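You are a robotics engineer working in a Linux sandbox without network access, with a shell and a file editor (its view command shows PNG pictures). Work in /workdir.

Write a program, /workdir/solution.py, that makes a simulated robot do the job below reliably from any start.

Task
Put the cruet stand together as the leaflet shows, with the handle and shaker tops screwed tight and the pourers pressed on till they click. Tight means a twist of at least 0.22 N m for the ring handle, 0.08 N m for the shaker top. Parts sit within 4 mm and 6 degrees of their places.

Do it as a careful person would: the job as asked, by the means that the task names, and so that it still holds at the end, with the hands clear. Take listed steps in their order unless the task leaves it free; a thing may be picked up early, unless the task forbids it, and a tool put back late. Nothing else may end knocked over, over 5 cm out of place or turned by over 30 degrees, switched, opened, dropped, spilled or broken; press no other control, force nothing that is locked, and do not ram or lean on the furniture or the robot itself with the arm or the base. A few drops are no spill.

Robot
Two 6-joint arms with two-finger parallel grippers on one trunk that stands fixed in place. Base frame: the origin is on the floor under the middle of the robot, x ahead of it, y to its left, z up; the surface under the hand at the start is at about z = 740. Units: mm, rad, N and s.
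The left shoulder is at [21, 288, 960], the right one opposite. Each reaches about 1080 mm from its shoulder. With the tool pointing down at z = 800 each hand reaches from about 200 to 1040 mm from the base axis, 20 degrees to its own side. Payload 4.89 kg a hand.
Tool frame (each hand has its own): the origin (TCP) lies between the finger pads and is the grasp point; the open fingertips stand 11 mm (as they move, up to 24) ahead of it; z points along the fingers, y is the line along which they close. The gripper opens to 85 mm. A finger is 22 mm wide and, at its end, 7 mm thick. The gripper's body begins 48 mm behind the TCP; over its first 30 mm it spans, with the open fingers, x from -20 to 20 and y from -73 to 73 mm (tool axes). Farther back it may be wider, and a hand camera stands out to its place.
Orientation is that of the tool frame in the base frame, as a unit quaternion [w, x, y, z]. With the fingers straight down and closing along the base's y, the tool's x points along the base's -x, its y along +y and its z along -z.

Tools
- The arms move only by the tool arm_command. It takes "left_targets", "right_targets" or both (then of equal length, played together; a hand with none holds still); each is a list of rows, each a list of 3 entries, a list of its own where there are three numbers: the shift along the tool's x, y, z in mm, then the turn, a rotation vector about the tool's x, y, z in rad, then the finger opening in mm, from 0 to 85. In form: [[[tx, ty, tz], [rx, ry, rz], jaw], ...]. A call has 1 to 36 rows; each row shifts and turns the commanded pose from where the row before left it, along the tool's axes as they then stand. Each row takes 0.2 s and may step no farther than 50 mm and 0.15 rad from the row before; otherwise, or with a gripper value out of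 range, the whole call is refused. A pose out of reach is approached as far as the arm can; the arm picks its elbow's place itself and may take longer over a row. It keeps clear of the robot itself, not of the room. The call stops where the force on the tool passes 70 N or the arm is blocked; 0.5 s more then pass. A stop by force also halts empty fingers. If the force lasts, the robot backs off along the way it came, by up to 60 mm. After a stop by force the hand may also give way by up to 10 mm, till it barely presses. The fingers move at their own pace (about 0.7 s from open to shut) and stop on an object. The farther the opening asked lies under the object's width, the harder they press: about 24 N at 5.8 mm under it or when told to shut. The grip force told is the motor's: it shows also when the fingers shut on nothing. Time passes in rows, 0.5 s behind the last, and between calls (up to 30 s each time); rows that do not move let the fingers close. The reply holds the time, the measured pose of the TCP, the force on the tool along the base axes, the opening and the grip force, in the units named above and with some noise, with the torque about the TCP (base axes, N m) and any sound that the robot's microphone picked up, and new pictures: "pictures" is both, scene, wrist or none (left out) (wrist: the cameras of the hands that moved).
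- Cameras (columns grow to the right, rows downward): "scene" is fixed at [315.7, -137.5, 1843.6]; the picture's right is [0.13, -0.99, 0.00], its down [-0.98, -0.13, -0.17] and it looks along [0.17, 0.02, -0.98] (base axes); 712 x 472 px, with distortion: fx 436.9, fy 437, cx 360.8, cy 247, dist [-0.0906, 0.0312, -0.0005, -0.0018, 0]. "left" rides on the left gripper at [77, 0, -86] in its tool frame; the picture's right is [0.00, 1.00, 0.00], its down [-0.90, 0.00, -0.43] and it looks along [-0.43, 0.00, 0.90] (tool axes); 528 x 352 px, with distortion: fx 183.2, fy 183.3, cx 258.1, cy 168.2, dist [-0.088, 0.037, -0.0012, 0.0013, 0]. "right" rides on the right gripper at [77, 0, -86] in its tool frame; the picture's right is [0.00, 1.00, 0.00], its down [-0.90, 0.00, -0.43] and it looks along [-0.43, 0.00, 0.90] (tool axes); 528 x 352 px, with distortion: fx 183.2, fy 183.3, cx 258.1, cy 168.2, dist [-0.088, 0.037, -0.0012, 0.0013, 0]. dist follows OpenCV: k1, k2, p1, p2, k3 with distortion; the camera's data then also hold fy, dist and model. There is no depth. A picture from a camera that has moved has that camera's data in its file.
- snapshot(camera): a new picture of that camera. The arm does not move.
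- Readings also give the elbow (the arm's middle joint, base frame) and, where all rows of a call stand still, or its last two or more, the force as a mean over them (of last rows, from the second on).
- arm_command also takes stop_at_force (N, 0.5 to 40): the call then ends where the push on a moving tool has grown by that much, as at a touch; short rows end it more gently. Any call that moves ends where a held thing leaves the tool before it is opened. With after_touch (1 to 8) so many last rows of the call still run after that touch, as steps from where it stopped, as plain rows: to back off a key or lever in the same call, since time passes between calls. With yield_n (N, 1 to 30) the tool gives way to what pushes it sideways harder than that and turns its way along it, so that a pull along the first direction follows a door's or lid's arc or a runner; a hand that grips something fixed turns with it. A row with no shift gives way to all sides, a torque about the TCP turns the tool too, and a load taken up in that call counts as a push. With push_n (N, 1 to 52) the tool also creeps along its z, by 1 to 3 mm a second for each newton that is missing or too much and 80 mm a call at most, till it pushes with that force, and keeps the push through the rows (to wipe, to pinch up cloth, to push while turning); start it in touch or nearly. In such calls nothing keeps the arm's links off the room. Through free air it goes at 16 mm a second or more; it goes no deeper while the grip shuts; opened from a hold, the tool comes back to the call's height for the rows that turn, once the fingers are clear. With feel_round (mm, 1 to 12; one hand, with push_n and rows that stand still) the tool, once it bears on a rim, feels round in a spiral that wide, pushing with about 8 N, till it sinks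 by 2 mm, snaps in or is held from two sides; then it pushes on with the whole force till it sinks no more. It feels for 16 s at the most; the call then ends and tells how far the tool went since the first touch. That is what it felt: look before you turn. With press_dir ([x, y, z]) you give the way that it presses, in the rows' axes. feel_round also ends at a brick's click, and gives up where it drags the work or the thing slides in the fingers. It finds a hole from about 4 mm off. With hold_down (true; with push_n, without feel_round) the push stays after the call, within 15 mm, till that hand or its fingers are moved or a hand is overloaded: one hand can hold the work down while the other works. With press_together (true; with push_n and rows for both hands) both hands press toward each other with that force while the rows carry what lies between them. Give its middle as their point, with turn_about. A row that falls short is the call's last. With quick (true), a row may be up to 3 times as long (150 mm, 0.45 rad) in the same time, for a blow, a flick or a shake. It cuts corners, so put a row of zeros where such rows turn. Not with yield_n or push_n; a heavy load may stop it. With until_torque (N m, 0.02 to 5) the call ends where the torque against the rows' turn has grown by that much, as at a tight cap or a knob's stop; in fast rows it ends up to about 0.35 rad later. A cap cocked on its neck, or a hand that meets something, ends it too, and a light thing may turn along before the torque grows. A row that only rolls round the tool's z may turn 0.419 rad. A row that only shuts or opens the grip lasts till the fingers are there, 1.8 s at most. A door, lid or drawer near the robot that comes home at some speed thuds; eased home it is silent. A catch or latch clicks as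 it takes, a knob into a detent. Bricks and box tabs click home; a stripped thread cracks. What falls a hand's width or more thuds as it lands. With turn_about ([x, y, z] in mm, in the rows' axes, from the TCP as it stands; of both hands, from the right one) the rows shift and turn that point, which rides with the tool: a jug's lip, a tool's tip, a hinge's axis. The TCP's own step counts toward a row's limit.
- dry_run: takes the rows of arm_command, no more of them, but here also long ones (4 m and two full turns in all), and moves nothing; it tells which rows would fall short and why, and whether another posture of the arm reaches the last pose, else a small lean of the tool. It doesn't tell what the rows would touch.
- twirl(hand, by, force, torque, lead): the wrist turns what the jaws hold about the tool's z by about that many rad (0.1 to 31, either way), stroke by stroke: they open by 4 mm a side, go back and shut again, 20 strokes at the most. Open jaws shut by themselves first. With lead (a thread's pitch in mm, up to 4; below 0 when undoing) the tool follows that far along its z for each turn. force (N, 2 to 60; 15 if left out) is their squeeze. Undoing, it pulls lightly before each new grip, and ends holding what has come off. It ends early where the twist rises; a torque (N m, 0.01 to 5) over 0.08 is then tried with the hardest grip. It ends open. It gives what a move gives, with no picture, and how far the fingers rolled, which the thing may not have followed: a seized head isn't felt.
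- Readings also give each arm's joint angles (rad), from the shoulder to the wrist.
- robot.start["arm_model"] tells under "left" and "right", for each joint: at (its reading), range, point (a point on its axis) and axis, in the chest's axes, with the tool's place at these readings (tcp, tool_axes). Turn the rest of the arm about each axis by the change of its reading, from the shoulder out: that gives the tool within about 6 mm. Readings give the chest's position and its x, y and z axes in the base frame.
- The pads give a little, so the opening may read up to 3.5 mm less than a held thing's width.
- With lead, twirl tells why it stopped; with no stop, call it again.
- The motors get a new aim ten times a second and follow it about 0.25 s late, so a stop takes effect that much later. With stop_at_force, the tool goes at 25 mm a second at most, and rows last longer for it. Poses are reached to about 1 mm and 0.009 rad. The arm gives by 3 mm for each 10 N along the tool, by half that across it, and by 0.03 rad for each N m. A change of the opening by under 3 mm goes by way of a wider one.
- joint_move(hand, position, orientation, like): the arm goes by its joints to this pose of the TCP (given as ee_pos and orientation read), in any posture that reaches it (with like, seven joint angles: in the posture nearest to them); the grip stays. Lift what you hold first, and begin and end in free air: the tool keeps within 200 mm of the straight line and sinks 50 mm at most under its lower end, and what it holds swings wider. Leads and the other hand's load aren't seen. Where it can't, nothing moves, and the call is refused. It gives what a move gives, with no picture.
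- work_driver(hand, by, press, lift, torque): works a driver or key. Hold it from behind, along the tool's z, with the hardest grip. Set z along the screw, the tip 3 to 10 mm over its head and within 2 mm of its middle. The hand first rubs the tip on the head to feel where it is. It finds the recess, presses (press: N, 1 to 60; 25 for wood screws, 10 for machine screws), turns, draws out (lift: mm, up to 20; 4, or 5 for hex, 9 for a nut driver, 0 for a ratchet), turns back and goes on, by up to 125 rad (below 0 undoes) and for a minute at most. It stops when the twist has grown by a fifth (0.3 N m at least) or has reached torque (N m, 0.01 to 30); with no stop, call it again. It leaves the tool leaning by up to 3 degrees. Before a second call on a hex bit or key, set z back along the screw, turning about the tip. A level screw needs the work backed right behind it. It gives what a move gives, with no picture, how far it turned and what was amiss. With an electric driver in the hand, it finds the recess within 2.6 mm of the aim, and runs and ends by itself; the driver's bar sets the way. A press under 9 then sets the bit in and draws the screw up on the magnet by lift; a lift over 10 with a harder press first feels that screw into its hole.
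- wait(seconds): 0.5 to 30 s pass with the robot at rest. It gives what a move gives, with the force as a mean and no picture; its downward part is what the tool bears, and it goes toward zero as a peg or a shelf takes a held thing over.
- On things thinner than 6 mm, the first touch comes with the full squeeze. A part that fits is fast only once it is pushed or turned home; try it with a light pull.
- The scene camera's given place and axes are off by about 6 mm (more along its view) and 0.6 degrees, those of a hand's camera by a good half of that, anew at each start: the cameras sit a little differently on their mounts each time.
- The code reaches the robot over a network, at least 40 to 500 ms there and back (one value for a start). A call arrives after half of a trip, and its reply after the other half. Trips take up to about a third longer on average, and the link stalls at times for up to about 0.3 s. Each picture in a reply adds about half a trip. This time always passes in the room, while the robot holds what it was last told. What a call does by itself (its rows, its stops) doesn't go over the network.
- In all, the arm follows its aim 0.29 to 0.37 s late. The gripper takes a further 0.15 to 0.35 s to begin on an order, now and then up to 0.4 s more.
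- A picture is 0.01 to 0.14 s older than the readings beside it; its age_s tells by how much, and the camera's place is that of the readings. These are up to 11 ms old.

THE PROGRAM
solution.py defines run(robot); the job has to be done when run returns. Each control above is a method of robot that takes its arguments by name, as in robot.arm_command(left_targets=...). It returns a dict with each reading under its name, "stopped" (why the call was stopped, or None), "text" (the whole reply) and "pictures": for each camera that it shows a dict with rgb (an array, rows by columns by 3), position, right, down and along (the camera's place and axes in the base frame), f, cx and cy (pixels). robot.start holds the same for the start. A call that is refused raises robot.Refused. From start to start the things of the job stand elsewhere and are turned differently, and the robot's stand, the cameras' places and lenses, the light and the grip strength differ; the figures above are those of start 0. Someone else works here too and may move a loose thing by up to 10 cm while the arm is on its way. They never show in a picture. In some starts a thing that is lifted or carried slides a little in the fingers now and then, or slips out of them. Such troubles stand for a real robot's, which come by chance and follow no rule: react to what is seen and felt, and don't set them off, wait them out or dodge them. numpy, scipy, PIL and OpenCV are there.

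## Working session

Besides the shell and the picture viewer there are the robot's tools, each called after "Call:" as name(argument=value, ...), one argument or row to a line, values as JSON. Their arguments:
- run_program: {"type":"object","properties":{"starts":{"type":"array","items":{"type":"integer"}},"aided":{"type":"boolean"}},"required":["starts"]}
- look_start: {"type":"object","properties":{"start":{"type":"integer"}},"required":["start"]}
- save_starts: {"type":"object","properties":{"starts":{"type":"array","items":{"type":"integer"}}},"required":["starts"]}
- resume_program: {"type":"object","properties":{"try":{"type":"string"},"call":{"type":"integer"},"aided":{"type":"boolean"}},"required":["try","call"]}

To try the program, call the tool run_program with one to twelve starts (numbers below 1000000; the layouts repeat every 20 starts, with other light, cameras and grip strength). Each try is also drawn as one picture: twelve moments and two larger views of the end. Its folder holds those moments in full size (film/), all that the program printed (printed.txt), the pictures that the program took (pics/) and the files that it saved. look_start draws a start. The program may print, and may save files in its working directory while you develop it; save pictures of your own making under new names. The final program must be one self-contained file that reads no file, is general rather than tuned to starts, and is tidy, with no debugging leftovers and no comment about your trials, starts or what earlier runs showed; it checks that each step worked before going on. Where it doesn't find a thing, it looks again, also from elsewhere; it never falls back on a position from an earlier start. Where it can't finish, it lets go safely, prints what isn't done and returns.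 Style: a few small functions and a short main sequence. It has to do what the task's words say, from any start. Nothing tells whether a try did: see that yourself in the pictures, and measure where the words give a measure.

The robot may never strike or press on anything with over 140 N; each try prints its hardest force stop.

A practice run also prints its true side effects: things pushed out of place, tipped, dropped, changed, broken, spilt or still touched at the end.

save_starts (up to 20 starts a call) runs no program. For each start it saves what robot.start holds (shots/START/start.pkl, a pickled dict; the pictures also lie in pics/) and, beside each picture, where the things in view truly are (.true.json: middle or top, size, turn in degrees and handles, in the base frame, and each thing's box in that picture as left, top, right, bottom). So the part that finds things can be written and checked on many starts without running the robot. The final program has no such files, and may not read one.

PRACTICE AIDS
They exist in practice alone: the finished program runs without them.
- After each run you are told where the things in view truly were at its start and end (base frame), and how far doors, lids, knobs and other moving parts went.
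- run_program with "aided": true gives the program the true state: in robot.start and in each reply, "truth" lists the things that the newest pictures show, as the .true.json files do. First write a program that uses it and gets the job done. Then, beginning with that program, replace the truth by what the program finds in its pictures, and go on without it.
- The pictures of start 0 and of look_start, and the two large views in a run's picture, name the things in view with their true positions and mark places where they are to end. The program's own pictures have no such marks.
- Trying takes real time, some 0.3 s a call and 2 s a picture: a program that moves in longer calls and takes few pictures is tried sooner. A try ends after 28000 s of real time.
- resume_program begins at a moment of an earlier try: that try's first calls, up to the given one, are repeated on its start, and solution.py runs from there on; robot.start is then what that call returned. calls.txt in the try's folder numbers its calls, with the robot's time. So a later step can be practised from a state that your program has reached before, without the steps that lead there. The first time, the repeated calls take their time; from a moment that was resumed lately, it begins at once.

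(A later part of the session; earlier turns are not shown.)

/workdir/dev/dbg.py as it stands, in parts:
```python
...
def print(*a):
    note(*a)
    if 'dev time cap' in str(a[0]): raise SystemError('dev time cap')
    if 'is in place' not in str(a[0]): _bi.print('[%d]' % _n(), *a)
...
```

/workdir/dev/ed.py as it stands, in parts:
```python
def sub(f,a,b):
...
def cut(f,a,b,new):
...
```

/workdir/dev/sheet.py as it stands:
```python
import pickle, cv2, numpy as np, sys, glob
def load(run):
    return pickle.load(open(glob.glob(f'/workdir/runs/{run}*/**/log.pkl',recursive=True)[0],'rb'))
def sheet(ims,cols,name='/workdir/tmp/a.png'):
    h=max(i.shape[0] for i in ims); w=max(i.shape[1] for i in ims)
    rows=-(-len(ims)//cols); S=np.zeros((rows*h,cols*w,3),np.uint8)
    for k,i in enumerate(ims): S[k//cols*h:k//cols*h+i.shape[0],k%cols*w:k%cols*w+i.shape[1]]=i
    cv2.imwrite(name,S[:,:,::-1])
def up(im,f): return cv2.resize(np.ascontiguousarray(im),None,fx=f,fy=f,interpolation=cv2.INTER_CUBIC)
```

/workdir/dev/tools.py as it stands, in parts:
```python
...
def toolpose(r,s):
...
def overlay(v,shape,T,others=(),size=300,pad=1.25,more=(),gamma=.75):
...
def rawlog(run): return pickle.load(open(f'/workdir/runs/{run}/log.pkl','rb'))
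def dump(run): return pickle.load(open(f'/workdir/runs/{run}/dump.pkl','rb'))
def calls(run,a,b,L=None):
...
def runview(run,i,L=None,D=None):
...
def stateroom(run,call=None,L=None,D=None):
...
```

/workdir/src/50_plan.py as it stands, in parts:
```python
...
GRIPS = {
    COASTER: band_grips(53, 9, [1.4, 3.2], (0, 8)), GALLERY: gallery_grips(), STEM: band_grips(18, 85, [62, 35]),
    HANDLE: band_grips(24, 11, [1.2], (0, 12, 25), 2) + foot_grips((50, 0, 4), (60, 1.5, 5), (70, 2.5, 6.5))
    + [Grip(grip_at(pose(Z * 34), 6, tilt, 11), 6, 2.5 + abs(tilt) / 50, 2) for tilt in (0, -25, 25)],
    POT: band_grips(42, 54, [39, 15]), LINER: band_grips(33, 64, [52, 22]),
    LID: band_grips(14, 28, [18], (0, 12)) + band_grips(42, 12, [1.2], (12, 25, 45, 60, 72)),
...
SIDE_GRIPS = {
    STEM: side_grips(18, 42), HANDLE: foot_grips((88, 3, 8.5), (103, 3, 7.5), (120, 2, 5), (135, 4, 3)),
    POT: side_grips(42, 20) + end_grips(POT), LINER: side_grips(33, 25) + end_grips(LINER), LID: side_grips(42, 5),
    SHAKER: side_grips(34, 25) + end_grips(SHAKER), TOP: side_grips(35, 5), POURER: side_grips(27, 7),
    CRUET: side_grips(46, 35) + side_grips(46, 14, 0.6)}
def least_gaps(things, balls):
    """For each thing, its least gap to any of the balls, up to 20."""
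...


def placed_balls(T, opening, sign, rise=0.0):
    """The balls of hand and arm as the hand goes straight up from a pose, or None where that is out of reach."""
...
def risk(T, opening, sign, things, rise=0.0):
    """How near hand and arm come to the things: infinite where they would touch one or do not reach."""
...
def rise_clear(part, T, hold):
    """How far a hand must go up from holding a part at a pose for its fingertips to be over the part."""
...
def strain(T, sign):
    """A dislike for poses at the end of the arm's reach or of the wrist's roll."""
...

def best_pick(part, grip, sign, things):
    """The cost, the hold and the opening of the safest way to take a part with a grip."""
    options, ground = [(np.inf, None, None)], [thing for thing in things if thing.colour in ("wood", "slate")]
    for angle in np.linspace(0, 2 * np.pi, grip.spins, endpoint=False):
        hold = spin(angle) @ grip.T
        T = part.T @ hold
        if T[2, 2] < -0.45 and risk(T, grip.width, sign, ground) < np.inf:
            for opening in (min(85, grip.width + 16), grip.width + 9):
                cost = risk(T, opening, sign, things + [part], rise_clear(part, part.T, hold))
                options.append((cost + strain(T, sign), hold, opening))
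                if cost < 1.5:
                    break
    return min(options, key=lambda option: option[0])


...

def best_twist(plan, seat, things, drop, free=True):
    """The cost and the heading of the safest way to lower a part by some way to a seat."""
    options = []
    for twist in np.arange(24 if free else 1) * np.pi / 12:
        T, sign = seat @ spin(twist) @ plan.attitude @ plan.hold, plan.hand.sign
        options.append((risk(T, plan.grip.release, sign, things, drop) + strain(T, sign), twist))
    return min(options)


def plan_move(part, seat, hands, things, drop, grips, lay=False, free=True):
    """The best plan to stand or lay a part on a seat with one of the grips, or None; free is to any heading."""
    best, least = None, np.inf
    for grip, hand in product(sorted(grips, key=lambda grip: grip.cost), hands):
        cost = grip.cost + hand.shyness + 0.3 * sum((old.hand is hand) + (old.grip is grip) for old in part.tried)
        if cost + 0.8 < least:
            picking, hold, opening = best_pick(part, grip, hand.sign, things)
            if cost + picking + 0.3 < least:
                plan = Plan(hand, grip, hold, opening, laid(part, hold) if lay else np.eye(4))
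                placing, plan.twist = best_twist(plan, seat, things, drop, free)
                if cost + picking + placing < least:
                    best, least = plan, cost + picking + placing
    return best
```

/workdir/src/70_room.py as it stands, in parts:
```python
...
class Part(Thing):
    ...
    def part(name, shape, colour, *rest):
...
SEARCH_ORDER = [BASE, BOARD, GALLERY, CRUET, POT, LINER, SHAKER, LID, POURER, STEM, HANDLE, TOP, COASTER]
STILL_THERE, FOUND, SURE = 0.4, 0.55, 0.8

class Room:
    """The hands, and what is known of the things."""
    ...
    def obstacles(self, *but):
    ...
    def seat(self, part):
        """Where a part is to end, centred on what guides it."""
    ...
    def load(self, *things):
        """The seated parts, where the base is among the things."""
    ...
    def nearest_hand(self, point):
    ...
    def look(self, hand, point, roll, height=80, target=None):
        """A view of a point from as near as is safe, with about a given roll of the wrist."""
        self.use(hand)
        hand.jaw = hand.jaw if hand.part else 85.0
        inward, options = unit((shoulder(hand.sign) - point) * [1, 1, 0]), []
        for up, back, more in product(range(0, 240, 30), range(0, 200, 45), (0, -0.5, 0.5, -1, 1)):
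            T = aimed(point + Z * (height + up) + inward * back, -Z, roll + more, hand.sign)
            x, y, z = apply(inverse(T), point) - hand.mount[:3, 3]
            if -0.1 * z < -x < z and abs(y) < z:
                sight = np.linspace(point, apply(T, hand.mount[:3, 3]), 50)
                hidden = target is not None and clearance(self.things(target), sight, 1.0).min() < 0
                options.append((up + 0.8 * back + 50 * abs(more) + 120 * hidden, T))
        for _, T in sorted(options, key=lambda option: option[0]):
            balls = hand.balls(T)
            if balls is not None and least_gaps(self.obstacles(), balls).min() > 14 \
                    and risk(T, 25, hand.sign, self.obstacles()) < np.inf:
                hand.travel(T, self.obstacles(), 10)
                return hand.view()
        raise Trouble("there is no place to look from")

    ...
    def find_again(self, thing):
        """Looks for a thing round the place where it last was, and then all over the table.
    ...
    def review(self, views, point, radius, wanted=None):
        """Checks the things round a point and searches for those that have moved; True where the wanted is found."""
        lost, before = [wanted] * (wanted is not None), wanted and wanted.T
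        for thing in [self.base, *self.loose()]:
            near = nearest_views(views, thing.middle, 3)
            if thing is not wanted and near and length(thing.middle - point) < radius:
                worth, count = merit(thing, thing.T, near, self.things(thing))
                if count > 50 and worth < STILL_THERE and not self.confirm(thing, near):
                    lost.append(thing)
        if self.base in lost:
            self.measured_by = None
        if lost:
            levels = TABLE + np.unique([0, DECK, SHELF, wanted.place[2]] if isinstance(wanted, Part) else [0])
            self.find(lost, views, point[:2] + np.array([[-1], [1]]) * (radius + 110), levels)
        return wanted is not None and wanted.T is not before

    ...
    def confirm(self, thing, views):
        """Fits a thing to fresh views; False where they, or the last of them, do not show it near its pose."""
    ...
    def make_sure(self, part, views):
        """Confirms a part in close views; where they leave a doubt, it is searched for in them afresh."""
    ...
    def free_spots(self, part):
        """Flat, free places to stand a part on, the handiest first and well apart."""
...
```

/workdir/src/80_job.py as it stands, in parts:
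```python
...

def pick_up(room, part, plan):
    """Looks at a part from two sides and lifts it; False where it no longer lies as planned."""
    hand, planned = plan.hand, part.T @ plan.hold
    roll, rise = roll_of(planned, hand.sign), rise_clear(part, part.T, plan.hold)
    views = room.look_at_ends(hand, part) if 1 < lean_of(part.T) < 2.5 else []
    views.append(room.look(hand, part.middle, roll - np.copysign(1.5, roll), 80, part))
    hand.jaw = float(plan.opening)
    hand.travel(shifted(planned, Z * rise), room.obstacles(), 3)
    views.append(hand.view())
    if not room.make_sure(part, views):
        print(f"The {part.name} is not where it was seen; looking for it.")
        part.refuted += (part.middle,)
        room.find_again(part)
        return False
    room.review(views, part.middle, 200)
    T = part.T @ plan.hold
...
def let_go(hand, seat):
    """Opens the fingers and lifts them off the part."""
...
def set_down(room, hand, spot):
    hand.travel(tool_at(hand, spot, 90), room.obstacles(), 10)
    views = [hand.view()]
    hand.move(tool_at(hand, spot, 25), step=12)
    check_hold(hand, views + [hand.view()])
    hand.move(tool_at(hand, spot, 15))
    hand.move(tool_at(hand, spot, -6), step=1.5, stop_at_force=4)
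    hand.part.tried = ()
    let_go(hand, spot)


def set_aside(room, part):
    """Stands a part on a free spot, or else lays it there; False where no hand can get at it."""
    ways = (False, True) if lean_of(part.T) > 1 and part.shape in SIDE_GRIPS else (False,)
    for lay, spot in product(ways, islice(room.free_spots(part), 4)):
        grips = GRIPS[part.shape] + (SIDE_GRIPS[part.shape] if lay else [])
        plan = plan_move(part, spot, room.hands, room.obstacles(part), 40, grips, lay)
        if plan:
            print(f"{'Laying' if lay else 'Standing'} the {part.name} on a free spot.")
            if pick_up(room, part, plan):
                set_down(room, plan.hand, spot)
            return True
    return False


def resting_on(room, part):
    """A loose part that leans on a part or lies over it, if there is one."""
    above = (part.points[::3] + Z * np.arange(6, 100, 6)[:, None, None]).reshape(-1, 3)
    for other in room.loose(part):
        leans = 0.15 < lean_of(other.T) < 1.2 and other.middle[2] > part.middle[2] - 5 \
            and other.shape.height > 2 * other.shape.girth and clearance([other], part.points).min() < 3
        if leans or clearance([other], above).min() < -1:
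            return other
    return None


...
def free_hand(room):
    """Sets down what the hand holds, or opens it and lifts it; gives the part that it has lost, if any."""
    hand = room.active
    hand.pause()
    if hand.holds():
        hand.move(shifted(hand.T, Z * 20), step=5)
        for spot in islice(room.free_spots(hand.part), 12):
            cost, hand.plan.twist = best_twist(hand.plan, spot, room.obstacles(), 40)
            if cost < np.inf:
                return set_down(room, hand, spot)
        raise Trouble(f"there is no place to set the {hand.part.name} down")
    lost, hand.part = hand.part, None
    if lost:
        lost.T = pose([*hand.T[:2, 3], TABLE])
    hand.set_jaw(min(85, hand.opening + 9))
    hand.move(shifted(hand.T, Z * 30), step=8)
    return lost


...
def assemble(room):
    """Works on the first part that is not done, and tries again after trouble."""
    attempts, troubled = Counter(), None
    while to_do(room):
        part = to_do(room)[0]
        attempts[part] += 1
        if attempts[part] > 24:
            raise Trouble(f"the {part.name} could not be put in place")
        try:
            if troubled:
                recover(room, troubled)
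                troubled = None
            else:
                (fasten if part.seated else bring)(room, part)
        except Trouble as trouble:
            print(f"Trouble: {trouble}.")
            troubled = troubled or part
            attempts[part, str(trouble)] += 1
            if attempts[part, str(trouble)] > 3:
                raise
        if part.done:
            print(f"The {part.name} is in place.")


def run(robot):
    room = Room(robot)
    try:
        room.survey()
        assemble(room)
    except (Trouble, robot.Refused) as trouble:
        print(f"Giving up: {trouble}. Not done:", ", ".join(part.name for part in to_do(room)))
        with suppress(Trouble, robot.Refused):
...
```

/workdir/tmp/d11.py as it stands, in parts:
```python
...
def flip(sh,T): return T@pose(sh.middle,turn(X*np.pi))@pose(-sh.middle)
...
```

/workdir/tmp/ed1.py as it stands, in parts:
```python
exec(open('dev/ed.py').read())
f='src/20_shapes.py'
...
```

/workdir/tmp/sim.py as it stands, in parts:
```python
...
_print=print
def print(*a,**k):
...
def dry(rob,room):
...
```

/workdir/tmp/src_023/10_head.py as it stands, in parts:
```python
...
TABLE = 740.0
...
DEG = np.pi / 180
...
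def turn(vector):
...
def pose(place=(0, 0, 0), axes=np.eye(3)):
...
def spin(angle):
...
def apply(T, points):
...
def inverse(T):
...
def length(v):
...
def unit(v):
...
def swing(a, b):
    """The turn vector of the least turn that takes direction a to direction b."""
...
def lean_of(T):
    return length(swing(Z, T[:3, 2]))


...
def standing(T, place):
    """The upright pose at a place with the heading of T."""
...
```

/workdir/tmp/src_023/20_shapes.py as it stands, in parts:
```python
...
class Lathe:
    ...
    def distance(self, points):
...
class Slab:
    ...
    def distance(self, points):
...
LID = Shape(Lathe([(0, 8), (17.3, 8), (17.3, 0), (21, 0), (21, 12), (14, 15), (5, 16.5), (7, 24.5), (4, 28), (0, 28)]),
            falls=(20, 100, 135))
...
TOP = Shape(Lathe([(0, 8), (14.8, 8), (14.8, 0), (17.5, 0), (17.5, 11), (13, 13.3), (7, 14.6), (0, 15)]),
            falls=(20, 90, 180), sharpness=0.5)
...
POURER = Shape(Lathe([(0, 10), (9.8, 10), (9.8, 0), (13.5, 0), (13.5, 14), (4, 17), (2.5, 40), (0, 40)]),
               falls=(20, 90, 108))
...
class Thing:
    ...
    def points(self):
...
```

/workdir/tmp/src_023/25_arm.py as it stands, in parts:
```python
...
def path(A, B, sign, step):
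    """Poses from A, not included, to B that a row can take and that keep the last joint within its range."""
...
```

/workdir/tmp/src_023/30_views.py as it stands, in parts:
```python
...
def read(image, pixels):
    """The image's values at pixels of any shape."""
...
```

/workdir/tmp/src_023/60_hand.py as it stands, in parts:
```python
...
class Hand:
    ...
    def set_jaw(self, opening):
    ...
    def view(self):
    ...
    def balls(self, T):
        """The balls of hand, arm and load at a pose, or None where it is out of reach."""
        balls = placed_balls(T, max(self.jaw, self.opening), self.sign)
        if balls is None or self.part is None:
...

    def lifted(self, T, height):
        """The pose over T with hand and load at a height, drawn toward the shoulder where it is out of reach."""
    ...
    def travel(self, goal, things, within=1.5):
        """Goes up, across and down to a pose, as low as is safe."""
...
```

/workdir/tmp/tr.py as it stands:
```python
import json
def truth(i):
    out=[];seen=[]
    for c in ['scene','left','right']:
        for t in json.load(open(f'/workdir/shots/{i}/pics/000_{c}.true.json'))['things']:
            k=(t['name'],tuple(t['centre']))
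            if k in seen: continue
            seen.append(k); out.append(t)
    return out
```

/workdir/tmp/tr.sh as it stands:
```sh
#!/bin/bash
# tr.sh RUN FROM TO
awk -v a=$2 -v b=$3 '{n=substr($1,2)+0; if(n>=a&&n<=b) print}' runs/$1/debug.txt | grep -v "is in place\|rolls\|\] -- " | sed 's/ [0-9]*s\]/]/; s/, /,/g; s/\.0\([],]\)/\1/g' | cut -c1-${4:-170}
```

```bash
cd /workdir; cat > tmp/e1.py <<'E'
exec(open('dev/ed.py').read())
f='src/50_plan.py'
cut(f,'def best_pick(','def best_twist(','''def grounded(T, grip, sign, things):
    """Whether the closed fingers would bear on the table, a board or the base."""
    ground = [thing for thing in things if thing.colour in ("wood", "slate", "marble")]
    return risk(T, grip.width, sign, ground) == np.inf


def best_pick(part, grip, sign, things):
    """The cost, the hold and the opening of the safest way to take a part with a grip."""
    options = [(np.inf, None, None)]
    level = np.arctan2(part.T[2, 1], part.T[2, 0]) if grip.spins > 2 else 0.0
    for angle in level + np.linspace(0, 2 * np.pi, grip.spins, endpoint=False):
        hold = spin(angle) @ grip.T
        T = part.T @ hold
        if T[2, 2] < -0.45 and not grounded(T, grip, sign, things):
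            for opening in (min(85, grip.width + 16), grip.width + 9):
                cost = risk(T, opening, sign, things + [part], rise_clear(part, part.T, hold))
                options.append((cost + strain(T, sign), hold, opening))
                if cost < 1.5:
                    break
    return min(options, key=lambda option: option[0])


def laid(part, hold, lean):
    """The pose over a spot in which a held part touches the table at a lean, with the fingers level."""
    about = hold[:3, 1] if abs(hold[2, 1]) < 0.5 else hold[:3, 0]
    axes = min((turn(about * side * lean) for side in (-1, 1)), key=lambda axes: axes[2] @ hold[:3, 2])
    return pose([*-(axes @ part.shape.middle)[:2], -(part.shape.points @ axes[2]).min()], axes)


''')
sub(f,'''        options.append((risk(T, plan.grip.release, sign, things, drop) + strain(T, sign), twist))
    return min(options)
''','''        if not grounded(T, plan.grip, sign, things):
            options.append((risk(T, plan.grip.release, sign, things, drop) + strain(T, sign), twist))
    return min(options)
''')
sub(f,'''    options = []
    for twist in''','''    options = [(np.inf, 0.0)]
    for twist in''')
sub(f,'''def plan_move(part, seat, hands, things, drop, grips, lay=False, free=True):
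    """The best plan to stand or lay a part on a seat with one of the grips, or None; free is to any heading."""''','''def plan_move(part, seat, hands, things, drop, grips, lean=0.0, free=True):
    """The best plan to put a part on a seat at a lean with one of the grips, or None; free is to any heading."""''')
sub(f,'''laid(part, hold) if lay else np.eye(4))''','''laid(part, hold, lean) if lean else np.eye(4))''')
f='src/80_job.py'
cut(f,'def set_aside(','def resting_on(','''def set_aside(room, part):
    """Stands a part on a free spot, or lets a squat one rock upright there, or else lays it there.
    False where no hand can get at it."""
    leans = [0.0]
    if lean_of(part.T) > 1 and part.shape in SIDE_GRIPS:
        leans += [ROCKING] * (part.shape in (LID, TOP, POURER))
        leans += [lean_of(part.T) if 1.2 < lean_of(part.T) < 2.5 else np.pi / 2]
    for lean, spot in product(leans, islice(room.free_spots(part), 4)):
        grips = GRIPS[part.shape] + (SIDE_GRIPS[part.shape] if lean else [])
        plan = plan_move(part, spot, room.hands, room.obstacles(part), 40, grips, lean)
        if plan:
            print(f"{'Laying' if lean > ROCKING else 'Standing'} the {part.name} on a free spot.")
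            if pick_up(room, part, plan):
                set_down(room, plan.hand, spot)
            return True
    return False


''')
sub(f,'''    hand.part.tried = ()
    let_go(hand, spot)
''','''    part = hand.part
    let_go(hand, spot)
    part.T, part.tried = part.T if lean_of(part.T) > 1 else standing(part.T, spot[:3, 3]), ()
''')
sub(f,'''def pick_up(room''','''ROCKING = 0.55


def pick_up(room''')
f='src/70_room.py'
sub(f,'''and not self.confirm(thing, near):
                    lost''','''and not self.confirm(thing, near) and worth < GONE:
                    lost''')
sub(f,'STILL_THERE, FOUND, SURE = 0.4, 0.55, 0.8','GONE, STILL_THERE, FOUND, SURE = 0.25, 0.4, 0.55, 0.8')
E
python3 tmp/e1.py; cat > tmp/q1.py <<'E'
__name__='x'
exec(open('tmp/sim.py').read())
run='024_start118'; L=rawlog(run); calls(run,563,567,L)
rob,room=load(run,max(k for k in dump(run)['states'] if k<565))
p=room.parts['green cruet']; p.T=room.seat(p); p.seated=True
h=room.hands[1]; h.T=toolpose(L[565][2],'right'); h.jaw=85; h.opening=55
def why(b,things):
    if b is None: return 'unreach'
    out=[]
    for t in things:
        g=t.distance(b[:,:3])-b[:,3]
        if g.min()<9: i=g.argmin(); out.append((t.name,float(round(g.min(),1)),apply(inverse(h.T),b[i,:3]).round().tolist()))
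    return out
_print(why(h.balls(h.T),room.obstacles()))
a=h.lifted(h.T,165); _print(a[:3,3],h.T[:3,3],h.T[:3,2])
for T in path(h.T,h.lifted(h.T,300),-1,25): _print(T[:3,3],why(h.balls(T),room.obstacles()))
E
python3 tmp/q1.py
```

```text
563 r 24 j0 {'stop_at_force': 6} [799.9, 263.2, 834.3] roll 0.59 F [0.5, 0.3, 1.0] M [-0.02, -0.04, 0.02] o 46.0 d): the force on the tool changed by as much as was  564 r 2 j55  [799.8, 263.2, 834.3] roll 0.59 F [0.0, 0.3, 0.5] M [0.01, -0.01, 0.02] o 55.7  565 r 7 j55  [801.6, 262.8, 907.8] roll 0.59 F [0.0, 0.2, 0.9] M [0.03, 0.04, 0.02] o 55.7  566 r 1 j85  [801.1, 263.1, 907.7] roll 0.59 F [-1.1, 1.0, 0.7] M [0.01, 0.05, -0.08] o 86.1  567 r 2 j85  [801.1, 263.1, 907.7] roll 0.59 F [-1.1, 0.7, 0.4] M [0.03, 0.02, -0.03] o 86.1  [('base', 4.1, [8.0, -46.0, 8.0]), ('ring handle', -4.5, [8.0, -46.0, 8.0])]
[790.56 252.64 922.63] [801.6 262.8 907.8] [ 0.71 -0.02 -0.7 ]
[798.45 259.9  929.2 ] [('ring handle', -1.8, [-17.0, -53.0, -20.0])]
[795.29 256.99 950.61] [('ring handle', 4.0, [-23.0, -52.0, -27.0])]
[792.14 254.09 972.01] []
[788.99 251.19 993.42] []
[ 785.84  248.29 1014.82] []
[ 782.68  245.38 1036.22] []
[ 779.53  242.48 1057.63] []
```

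```bash
cd /workdir; cat > tmp/e1.py <<'E'
exec(open('dev/ed.py').read())
f='src/60_hand.py'
sub(f,'''placed_balls(T, max(self.jaw, self.opening), self.sign)''','''placed_balls(T, self.opening, self.sign)''')
f='src/70_room.py'
sub(f,'''        hand.jaw = hand.jaw if hand.part else 85.0
        inward, options = unit(''','''        inward, options = unit(''')
sub(f,'''            balls = hand.balls(T)
            if balls is not None and least_gaps(self.obstacles(), balls).min() > 14 \\
                    and risk(T, 25, hand.sign, self.obstacles()) < np.inf:
                hand.travel(T, self.obstacles(), 10)
                return hand.view()
''','''            balls = [hand.balls(T), placed_balls(T, 85, hand.sign), placed_balls(T, 25, hand.sign)]
            if balls[0] is not None and all(least_gaps(self.obstacles(), b).min() > gap
                                            for b, gap in zip(balls, (14 if hand.part else 4, 14, 2))):
                hand.travel(T, self.obstacles(), 10)
                hand.jaw = hand.jaw if hand.part else 85.0
                return hand.view()
''')
f='src/80_job.py'
sub(f,'''    hand.jaw = float(plan.opening)
''','''    hand.set_jaw(plan.opening)
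''')
f='src/80_job.py'
sub(f,'''        except Trouble as trouble:
            print(f"Trouble''','''        except (Trouble, ValueError) as trouble:
            print(f"Trouble''')
sub(f,'''    except (Trouble, robot.Refused) as trouble:''','''    except Exception as trouble:''')
E
python3 tmp/e1.py; sed -i "s/raise SystemError('dev time cap')/raise KeyboardInterrupt('dev time cap')/" dev/dbg.py; grep -n "def print" -A4 dev/dbg.py; cat dev/rec.py
cat > tmp/q3.py <<'E'
__name__='x'
exec(open('tmp/sim.py').read())
rob,room=load('024_start114',541); dry(rob,room)
for name,lean in (('lid',137),('salt top',180),('salt top',90),('red pourer',112),('lid',100)):
    rob,room=load('024_start100'); p=room.parts[name]; R=turn(Z*1.)@turn(X*lean*DEG)
    p.T=pose([420,-270,TABLE-(p.shape.points@R[2]).min()],R)
    for k in range(4):
        if lean_of(p.T)>.1: set_aside(room,p)
    _print('->',lean_of(p.T))
E
python3 tmp/q3.py
```

```text
10:def print(*a):
11-    note(*a)
12-    if 'dev time cap' in str(a[0]): raise KeyboardInterrupt('dev time cap')
13-    if 'is in place' not in str(a[0]): _bi.print('[%d]' % _n(), *a)
14-def _f(v, d=1): return np.round(np.array(v, float), d).tolist()


# ---- development only: record every reply
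import pickle as _pk, time as _tm, traceback as _tb
class _Rec:
    def __init__(s, robot):
        s._r = robot; s.start = robot.start; s.Refused = robot.Refused; s.log = [('start', {}, robot.start)]
    def __getattr__(s, name):
        f = getattr(s._r, name)
        def g(**kw):
            r = f(**kw); s.log.append((name, kw, r)); return r
        return g
_run = run
def run(robot):
    rec = _Rec(robot); t0 = _tm.time(); globals()['REC'] = rec
    try:
        _run(rec)
    finally:
        _pk.dump(rec.log, open('log.pkl', 'wb')); _pk.dump(globals().get('DUMP'), open('dump.pkl', 'wb'))
        print('real %.0f s, cpu %.0f s, %d calls' % (_tm.time() - t0, _tm.process_time(), len(rec.log)))
Standing the green pourer on a free spot.  green pourer(111) r t90; | 68 calls 20 pics 117 s; cpu 20
Standing the lid on a free spot.  lid(137) r t90; -> 9.927528761781285e-24
-> 3.84734138744358e-07
Standing the salt top on a free spot.  salt top(90) r t45; -> 5.310287934274713e-23
Standing the red pourer on a free spot.  red pourer(112) r t90; -> 6.662290695028715e-25
Standing the lid on a free spot.  lid(100) r t45; -> 1.7743685229074097e-23
```

```bash
cd /workdir; cat > tmp/e1.py <<'E'
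exec(open('dev/ed.py').read())
sub('src/10_head.py','''    return length(swing(Z, T[:3, 2]))
''','''    return np.arccos(np.clip(T[2, 2], -1, 1))
''')
E
python3 tmp/e1.py; cat > dev/flip.py <<'E'


# ---- development only: put squat parts on their heads, then stand them up again
def assemble(room):
    names = [n for n in ("green pourer", "salt top", "lid", "pepper top", "ring handle")]
    for name in names:
        part = room.parts[name]; _snap(room, part)
        try:
            if lean_of(part.T) < 0.2 and name not in ("green pourer",):
                done = False
                for k in range(3):
                    for spot in islice(room.free_spots(part), 4):
                        grips = [g for g in GRIPS[part.shape] if g.T[2, 2] > -0.75]
                        plan = plan_move(part, spot, room.hands, room.obstacles(part), 40, grips, 1.85)
                        if plan: break
                    if not plan: print('no flip plan', name); break
                    if pick_up(room, part, plan):
                        set_down(room, plan.hand, spot); done = True; break
                if done: room.find_again(part)
            for k in range(7):
                _snap(room, part)
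                if lean_of(part.T) < 0.18:
                    if room.make_sure(part, [room.look(room.nearest_hand(part.middle), part.middle, r) for r in (-1, 1)]) and lean_of(part.T) < 0.18:
                        print('UPRIGHT', name); break
                    continue
                try:
                    if not set_aside(room, part): print('NONE', name); break
                except Trouble as t:
                    print('trouble', t); free_hand(room); room.find_again(part)
        except Trouble as t:
            print('trouble2', t); free_hand(room)
E
cat > tmp/q3.py <<'E'
__name__='x'
exec(open('tmp/sim.py').read())
_snap=lambda *a:None
exec(open('dev/flip.py').read())
Room.find_again=lambda *a:None
for run in ('024_start114','024_start100'):
    rob,room=load(run); dry(rob,room)
rob,room=load('024_start100'); p=room.parts['salt top']; R=turn(Z*1.)@turn(X*180*DEG)
p.T=pose([420,-270,TABLE-(p.shape.points@R[2]).min()],R)
for k in range(4):
    if lean_of(p.T)>.1: set_aside(room,p)
E
python3 tmp/q3.py; ./mk.sh dev/dbg.py dev/flip.py
```

```text
Laying the green pourer on a free spot.  green pourer(107) r t110; Standing the green pourer on a free spot.  green pourer(107) l t45; UPRIGHT green pourer  salt top(0) l t60; Standing the salt top on a free spot.  salt top(106) l t60; UPRIGHT salt top  lid(0) l t45;    unreachable [456.13  97.46 856.28]    unreachable [456.13  97.46 856.28]    unreachable [456.13  97.46 809.21] Standing the lid on a free spot.  lid(106) l t60;    unreachable [456.35  96.76 851.83]    unreachable [456.35  96.76 851.83] UPRIGHT lid  pepper top(0) l t45; Standing the pepper top on a free spot.  pepper top(106) l t45; UPRIGHT pepper top no flip plan ring handle UPRIGHT ring handle | 171 calls 52 pics 311 s; cpu 34
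UPRIGHT green pourer  salt top(0) r t45; Standing the salt top on a free spot.  salt top(106) r t45; UPRIGHT salt top  lid(0) r t60; Standing the lid on a free spot.  lid(106) r t60; UPRIGHT lid  pepper top(0) r t45; Standing the pepper top on a free spot.  pepper top(106) r t45; UPRIGHT pepper top no flip plan ring handle UPRIGHT ring handle | 131 calls 40 pics 240 s; cpu 17
Laying the salt top on a free spot.  salt top(180) r t150; Standing the salt top on a free spot.  salt top(90) r t45; 
```

Call:
run_program(
  starts=[214,200,205,207],
  aided=true,
)

```text
start 214: the program ran to its end; ended at 1127 s after 363 calls; force stops 0; side effects: none; picture: runs/025_start214/film.png
truly, at the start (base frame, mm): marble cruet base middle [647.0, 191.0, 816.0], turned -92.0 degrees; ring gallery middle [588.0, 521.0, 754.0], turned 148.0 degrees; wooden stem middle [737.0, 377.0, 791.0], turned -88.0 degrees; cork coaster middle [481.0, 276.0, 744.0], turned -39.0 degrees; green oil cruet middle [450.0, -31.0, 791.0], turned 72.0 degrees; cork coaster middle [788.0, 468.0, 750.0], turned 131.0 degrees; red vinegar cruet middle [713.0, -236.0, 791.0], turned 139.0 degrees; white salt shaker middle [620.0, -114.0, 784.0], turned -23.0 degrees; black pepper shaker middle [762.0, 231.0, 775.0], turned 120.0 degrees; yellow mustard pot middle [781.0, -82.0, 776.0], turned 23.0 degrees; blue pot liner middle [926.0, -86.0, 772.0], turned 101.0 degrees; yellow pot lid middle [438.0, 64.0, 754.0], turned -174.0 degrees; ring handle middle [757.0, 320.0, 768.0], turned 39.0 degrees; green pourer middle [703.0, -194.0, 750.0], turned -149.0 degrees; red pourer middle [548.0, 151.0, 760.0], turned -163.0 degrees; shaker top middle [754.0, 123.0, 747.0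], turned -2.0 degrees
truly, at the end (base frame, mm): marble cruet base middle [647.0, 191.0, 816.0], turned -92.0 degrees; ring gallery middle [588.0, 521.0, 754.0], turned 148.0 degrees; wooden stem middle [737.0, 377.0, 791.0], turned -88.0 degrees; cork coaster middle [481.0, 276.0, 744.0], turned -39.0 degrees; green oil cruet middle [450.0, -31.0, 791.0], turned 72.0 degrees; cork coaster middle [788.0, 468.0, 750.0], turned 131.0 degrees; red vinegar cruet middle [713.0, -236.0, 791.0], turned 139.0 degrees; white salt shaker middle [621.0, -114.0, 784.0], turned -23.0 degrees; black pepper shaker middle [762.0, 231.0, 775.0], turned 120.0 degrees; yellow mustard pot middle [782.0, -82.0, 776.0], turned 23.0 degrees; blue pot liner middle [926.0, -86.0, 772.0], turned 101.0 degrees; yellow pot lid middle [442.0, 107.0, 754.0], turned 104.0 degrees; ring handle middle [757.0, 320.0, 768.0], turned 39.0 degrees; green pourer middle [381.0, 199.0, 760.0], turned 107.0 degrees; red pourer middle [548.0, 151.0, 760.0], turned -163.0 degrees; shaker top middle [560.0, 2.0, 767.0], turned 173.0 degrees
[41] Laying the green pourer on a free spot.
[65] Standing the green pourer on a free spot.
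[75] Standing the green pourer on a free spot.
[102] UPRIGHT green pourer
[130] Laying the salt top on a free spot.
[151] Standing the salt top on a free spot.
[161] Standing the salt top on a free spot.
[172] Standing the salt top on a free spot.
[183] Standing the salt top on a free spot.
[193] Standing the salt top on a free spot.
[228] Standing the lid on a free spot.
[255] UPRIGHT lid
[283] Laying the pepper top on a free spot.
[304] Standing the pepper top on a free spot.
[315] Standing the pepper top on a free spot.
[326] Standing the pepper top on a free spot.
[336] Standing the pepper top on a free spot.
[347] Standing the pepper top on a free spot.
[358] no flip plan ring handle
[362] UPRIGHT ring handle
[363] real 1146 s, cpu 243 s, 364 calls

start 200: the program ran to its end; ended at 691 s after 252 calls; force stops 0; side effects: none; picture: runs/025_start200/film.png
truly, at the start (base frame, mm): marble cruet base middle [609.0, -6.0, 816.0], turned -90.0 degrees; ring gallery middle [603.0, 288.0, 754.0], turned 177.0 degrees; wooden stem middle [771.0, 168.0, 791.0], turned -90.0 degrees; cork coaster middle [483.0, 10.0, 744.0], turned 8.0 degrees; green oil cruet middle [891.0, -266.0, 791.0], turned -26.0 degrees; cork coaster middle [492.0, 157.0, 744.0], turned 7.0 degrees; red vinegar cruet middle [577.0, -169.0, 800.0], turned -162.0 degrees; white salt shaker middle [848.0, -380.0, 775.0], turned -67.0 degrees; black pepper shaker middle [748.0, -89.0, 757.0], turned -179.0 degrees; yellow mustard pot middle [430.0, -390.0, 767.0], turned -39.0 degrees; blue pot liner middle [473.0, -143.0, 772.0], turned -89.0 degrees; yellow pot lid middle [679.0, -156.0, 763.0], turned -118.0 degrees; ring handle middle [780.0, -23.0, 768.0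], turned 148.0 degrees; green pourer middle [710.0, -76.0, 760.0], turned -115.0 degrees; red pourer middle [566.0, -408.0, 760.0], turned 43.0 degrees; shaker top middle [531.0, -249.0, 756.0], turned -18.0 degrees
truly, at the end (base frame, mm): marble cruet base middle [609.0, -6.0, 816.0], turned -90.0 degrees; ring gallery middle [603.0, 288.0, 754.0], turned 177.0 degrees; wooden stem middle [771.0, 168.0, 791.0], turned -90.0 degrees; cork coaster middle [483.0, 10.0, 744.0], turned 8.0 degrees; green oil cruet middle [891.0, -266.0, 791.0], turned -26.0 degrees; cork coaster middle [492.0, 157.0, 744.0], turned 7.0 degrees; red vinegar cruet middle [577.0, -169.0, 800.0], turned -161.0 degrees; white salt shaker middle [848.0, -380.0, 775.0], turned -67.0 degrees; black pepper shaker middle [748.0, -89.0, 757.0], turned -179.0 degrees; yellow mustard pot middle [430.0, -390.0, 767.0], turned -39.0 degrees; blue pot liner middle [473.0, -143.0, 772.0], turned -89.0 degrees; yellow pot lid middle [679.0, -235.0, 763.0], turned -111.0 degrees; ring handle middle [780.0, -23.0, 768.0], turned 148.0 degrees; green pourer middle [710.0, -76.0, 760.0], turned -115.0 degrees; red pourer middle [566.0, -408.0, 760.0], turned 43.0 degrees; shaker top middle [360.0, -56.0, 747.0], turned -156.0 degrees
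[45] UPRIGHT green pourer
[73] Laying the salt top on a free spot.
[92] Standing the salt top on a free spot.
[118] UPRIGHT salt top
[142] Standing the lid on a free spot.
[148] Standing the lid on a free spot.
[174] UPRIGHT lid
[202] Laying the pepper top on a free spot.
[221] Standing the pepper top on a free spot.
[247] UPRIGHT pepper top
[247] no flip plan ring handle
[251] UPRIGHT ring handle
[252] real 792 s, cpu 171 s, 253 calls

start 205: the program ran to its end; ended at 844 s after 269 calls; force stops 0; side effects: none; picture: runs/025_start205/film.png
truly, at the start (base frame, mm): marble cruet base middle [572.0, 107.0, 816.0], turned 14.0 degrees; ring gallery middle [591.0, 467.0, 754.0], turned -167.0 degrees; wooden stem middle [766.0, 270.0, 791.0], turned -90.0 degrees; cork coaster middle [601.0, 323.0, 753.0], turned 167.0 degrees; green oil cruet middle [723.0, -302.0, 791.0], turned 81.0 degrees; cork coaster middle [424.0, 326.0, 744.0], turned 22.0 degrees; red vinegar cruet middle [604.0, -335.0, 791.0], turned -25.0 degrees; white salt shaker middle [767.0, -3.0, 784.0], turned 162.0 degrees; black pepper shaker middle [449.0, -204.0, 775.0], turned -86.0 degrees; yellow mustard pot middle [951.0, -248.0, 767.0], turned -169.0 degrees; blue pot liner middle [650.0, -18.0, 781.0], turned 35.0 degrees; yellow pot lid middle [774.0, 171.0, 754.0], turned -126.0 degrees; ring handle middle [677.0, 356.0, 777.0], turned -148.0 degrees; green pourer middle [804.0, -154.0, 769.0], turned -91.0 degrees; red pourer middle [709.0, -46.0, 769.0], turned 167.0 degrees; shaker top middle [401.0, -284.0, 747.0], turned 83.0 degrees
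truly, at the end (base frame, mm): marble cruet base middle [572.0, 107.0, 816.0], turned 14.0 degrees; ring gallery middle [591.0, 467.0, 754.0], turned -167.0 degrees; wooden stem middle [766.0, 270.0, 791.0], turned -90.0 degrees; cork coaster middle [601.0, 323.0, 753.0], turned 167.0 degrees; green oil cruet middle [723.0, -302.0, 791.0], turned 81.0 degrees; cork coaster middle [424.0, 326.0, 744.0], turned 22.0 degrees; red vinegar cruet middle [604.0, -335.0, 791.0], turned -25.0 degrees; white salt shaker middle [767.0, -3.0, 784.0], turned 162.0 degrees; black pepper shaker middle [449.0, -204.0, 775.0], turned -86.0 degrees; yellow mustard pot middle [951.0, -248.0, 767.0], turned -169.0 degrees; blue pot liner middle [650.0, -18.0, 781.0], turned 35.0 degrees; yellow pot lid middle [360.0, 66.0, 754.0], turned 144.0 degrees; ring handle middle [677.0, 356.0, 777.0], turned -148.0 degrees; green pourer middle [804.0, -154.0, 769.0], turned -91.0 degrees; red pourer middle [709.0, -46.0, 769.0], turned 167.0 degrees; shaker top middle [461.0, -75.0, 747.0], turned 13.0 degrees
[71] UPRIGHT green pourer
[98] Laying the salt top on a free spot.
[115] Standing the salt top on a free spot.
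[141] UPRIGHT salt top
[166] Standing the lid on a free spot.
[191] UPRIGHT lid
[219] Laying the pepper top on a free spot.
[237] Standing the pepper top on a free spot.
[263] UPRIGHT pepper top
[263] no flip plan ring handle
[268] UPRIGHT ring handle
[269] real 906 s, cpu 209 s, 270 calls

start 207: the program ran to its end; ended at 786 s after 261 calls; force stops 0; side effects: none; picture: runs/025_start207/film.png
truly, at the start (base frame, mm): marble cruet base middle [568.0, 91.0, 816.0], turned -88.0 degrees; ring gallery middle [672.0, 493.0, 753.0], turned 150.0 degrees; wooden stem middle [727.0, 285.0, 791.0], turned -89.0 degrees; cork coaster middle [424.0, 119.0, 744.0], turned 65.0 degrees; green oil cruet middle [723.0, -149.0, 800.0], turned 159.0 degrees; cork coaster middle [533.0, 266.0, 753.0], turned -146.0 degrees; red vinegar cruet middle [561.0, -72.0, 800.0], turned -56.0 degrees; white salt shaker middle [399.0, -116.0, 775.0], turned -152.0 degrees; black pepper shaker middle [593.0, -350.0, 775.0], turned 33.0 degrees; yellow mustard pot middle [643.0, -74.0, 776.0], turned 46.0 degrees; blue pot liner middle [701.0, -350.0, 772.0], turned 39.0 degrees; yellow pot lid middle [637.0, -150.0, 763.0], turned 169.0 degrees; ring handle middle [423.0, 247.0, 768.0], turned 51.0 degrees; green pourer middle [428.0, -180.0, 760.0], turned 124.0 degrees; red pourer middle [482.0, -241.0, 769.0], turned 103.0 degrees; shaker top middle [833.0, -162.0, 747.0], turned 151.0 degrees
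truly, at the end (base frame, mm): marble cruet base middle [568.0, 91.0, 816.0], turned -88.0 degrees; ring gallery middle [672.0, 493.0, 753.0], turned 150.0 degrees; wooden stem middle [727.0, 285.0, 791.0], turned -89.0 degrees; cork coaster middle [424.0, 119.0, 744.0], turned 65.0 degrees; green oil cruet middle [723.0, -149.0, 800.0], turned 158.0 degrees; cork coaster middle [533.0, 266.0, 753.0], turned -146.0 degrees; red vinegar cruet middle [561.0, -72.0, 800.0], turned -56.0 degrees; white salt shaker middle [399.0, -116.0, 775.0], turned -152.0 degrees; black pepper shaker middle [593.0, -350.0, 775.0], turned 33.0 degrees; yellow mustard pot middle [643.0, -74.0, 776.0], turned 45.0 degrees; blue pot liner middle [701.0, -350.0, 772.0], turned 39.0 degrees; yellow pot lid middle [592.0, -200.0, 763.0], turned 176.0 degrees; ring handle middle [423.0, 247.0, 768.0], turned 51.0 degrees; green pourer middle [428.0, -180.0, 760.0], turned 124.0 degrees; red pourer middle [482.0, -241.0, 769.0], turned 103.0 degrees; shaker top middle [717.0, 84.0, 747.0], turned 123.0 degrees
[45] UPRIGHT green pourer
[74] Laying the salt top on a free spot.
[97] Standing the salt top on a free spot.
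[123] UPRIGHT salt top
[150] Standing the lid on a free spot.
[175] UPRIGHT lid
[203] Laying the pepper top on a free spot.
[225] Standing the pepper top on a free spot.
[255] UPRIGHT pepper top
[255] no flip plan ring handle
[260] UPRIGHT ring handle
[261] real 842 s, cpu 164 s, 262 calls
```

```bash
cd /workdir; tmp/tr.sh 025_start214 60 102 170; tmp/tr.sh 025_start214 140 205 170;  tmp/tr.sh 025_start214 300 340 170; tmp/tr.sh 025_start200 135 160 170
```

```text
[61]   before err [0,0.6,-0.4] tilt 106 lean 106.0
[65] Standing the green pourer on a free spot.
[65] pick green pourer [380,185,751.2] lean 106 left tilt 45 w27/43
[75]   confirm green pourer True [380.9,185.9,750.1] lean 113.2 merit [[0.88,82],[1.09,82],[1.01,78],[1.1,99]] err [-0.1,-0.1,0.1] tilt 112
[75]   picked False opening 42.7
[75] Standing the green pourer on a free spot.
[75] pick green pourer [380.9,185.9,750.1] lean 113 left tilt 90 w27/43
[84]   confirm green pourer True [381.1,186,750.2] lean 112.0 merit [[0.9,80],[1.05,82],[0.97,96],[0.94,80]] err [0.1,-0,0.2] tilt 112
[90]   picked True opening 26.5
[94]   before err [-0.5,-0.2,-0.2] tilt 32 lean 31.8
[102]   confirm green pourer False [380,185,760] lean 0.0 merit [[0.11,80],[-0.11,80]] err [1,0,-4] tilt 31
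[102]   find True [('green pourer',([381,199,760],0))]
[102] UPRIGHT green pourer
[102] pick salt top [754.3,122.8,747.3] lean 0 left tilt 60 w35/51
[143]   picked True opening 34.7
[147]   before err [-0.4,-0.3,0.3] tilt 95 lean 89.8
[151] Standing the salt top on a free spot.
[151] pick salt top [560,5,766.5] lean 90 left tilt 45 w35/51
[161]   confirm salt top True [558.7,-1.3,766.7] lean 87.9 merit [[0.5,92],[0.82,53],[1.16,97],[0.68,96]] err [-0.3,-3.3,-0.3] tilt 90
[161]   picked False opening 50.9
[161] Standing the salt top on a free spot.
[161] pick salt top [558.7,-1.3,766.7] lean 88 right tilt 45 w35/51
[172]   confirm salt top True [559.5,3.2,766.9] lean 86.6 merit [[0.79,93],[0.58,53],[0.66,55],[1.02,96]] err [0.5,1.2,-0.1] tilt 90
[172]   picked False opening 50.7
[172] Standing the salt top on a free spot.
[172] pick salt top [559.5,3.2,766.9] lean 87 left tilt 45 w35/51
[183]   confirm salt top True [558.7,-1.3,766.8] lean 87.1 merit [[0.45,92],[0.79,53],[1.11,96],[0.95,96]] err [-0.3,-3.3,-0.2] tilt 90
[183]   picked False opening 50.7
[183] Standing the salt top on a free spot.
[183] pick salt top [558.7,-1.3,766.8] lean 87 right tilt 45 w35/51
[193]   confirm salt top True [559.6,2.9,766.8] lean 87.1 merit [[0.77,93],[0.64,53],[0.73,59],[0.99,96]] err [0.6,0.9,-0.2] tilt 90
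[193]   picked False opening 50.8
[193] Standing the salt top on a free spot.
[193] pick salt top [559.6,2.9,766.8] lean 87 left tilt 45 w35/51
[204]   confirm salt top True [558.8,-1.4,766.9] lean 86.5 merit [[0.46,92],[0.73,53],[1.13,97],[0.9,96]] err [-0.2,-3.4,-0.1] tilt 90
[204]   picked False opening 50.7
[204] pick lid [437.7,63.8,754] lean 0 left tilt 45 w42/58
[300]   before  lean 90.1
[304] Standing the pepper top on a free spot.
[304] pick pepper top [680,-15,766.5] lean 90 left tilt 45 w35/51
[315]   confirm pepper top True [683.1,-21.6,766.8] lean 87.0 merit [[0.54,92],[0.67,53],[1.05,95],[0.83,95]] 
[315]   picked False opening 51.1
[315] Standing the pepper top on a free spot.
[315] pick pepper top [683.1,-21.6,766.8] lean 87 right tilt 45 w35/51
[326]   confirm pepper top True [685.8,-19.2,766.5] lean 90.9 merit [[0.66,92],[0.84,54],[0.81,95],[0.88,99]] 
[326]   picked False opening 51.3
[326] Standing the pepper top on a free spot.
[326] pick pepper top [685.8,-19.2,766.5] lean 91 left tilt 45 w35/51
[336]   confirm pepper top True [682.6,-21.8,767.1] lean 84.6 merit [[0.48,92],[0.64,53],[1.04,97],[0.98,96]] 
[336]   picked False opening 51.2
[336] Standing the pepper top on a free spot.
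[336] pick pepper top [682.6,-21.8,767.1] lean 85 right tilt 45 w35/51
[142]   find True [('lid',([671,-227,774],11))]
[142] Standing the lid on a free spot.
[142] pick lid [670.6,-227.4,774.2] lean 11 right tilt 0 w14/30
[148]   confirm lid True [670.4,-226,774] lean 10.2 merit [[0.53,97],[0.57,97]] 
[148]   find True [('lid',([669,-232,763],132))]
[148]   picked False opening 30.2
[148] Standing the lid on a free spot.
[148] pick lid [668.8,-231.6,763.2] lean 132 right tilt 90 w42/58
[158]   confirm lid True [669,-231.2,763] lean 133.0 merit [[1.1,142],[1.37,115],[1.14,124],[0.84,101]] err [-0,-0.2,1] tilt 134
```

```bash
cd /workdir; cat > tmp/q2.py <<'E'
exec(open('dev/tools.py').read())
ims=[]
for run,name,ns in (('025_start214','salt top',(161,172)),('025_start214','pepper top',(315,326))):
  L=rawlog(run); D=dump(run)
  for n in ns:
    room=stateroom(run,n-1,L,D); p=room.parts[name]; T=[T for k,nm,T in D['fits'] if nm==name and k==n][-1]; print(p.T[:3,2],T[:3,2])
    for k in range(n-9,n+1):
        if L[k][2]['pictures']:
            v=runview(run,k,L,D); ims.append(overlay(v,TOP,T,size=220,pad=1.3))
sheet(ims,4)
E
python3 tmp/q2.py
```

```text
[0.1  0.99 0.  ] [-0.15 -0.99  0.04]
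[-0.15 -0.99  0.04] [0.11 0.99 0.06]
[0.76 0.65 0.  ] [-0.81 -0.59  0.05]
[-0.81 -0.59  0.05] [ 0.8   0.6  -0.02]
```

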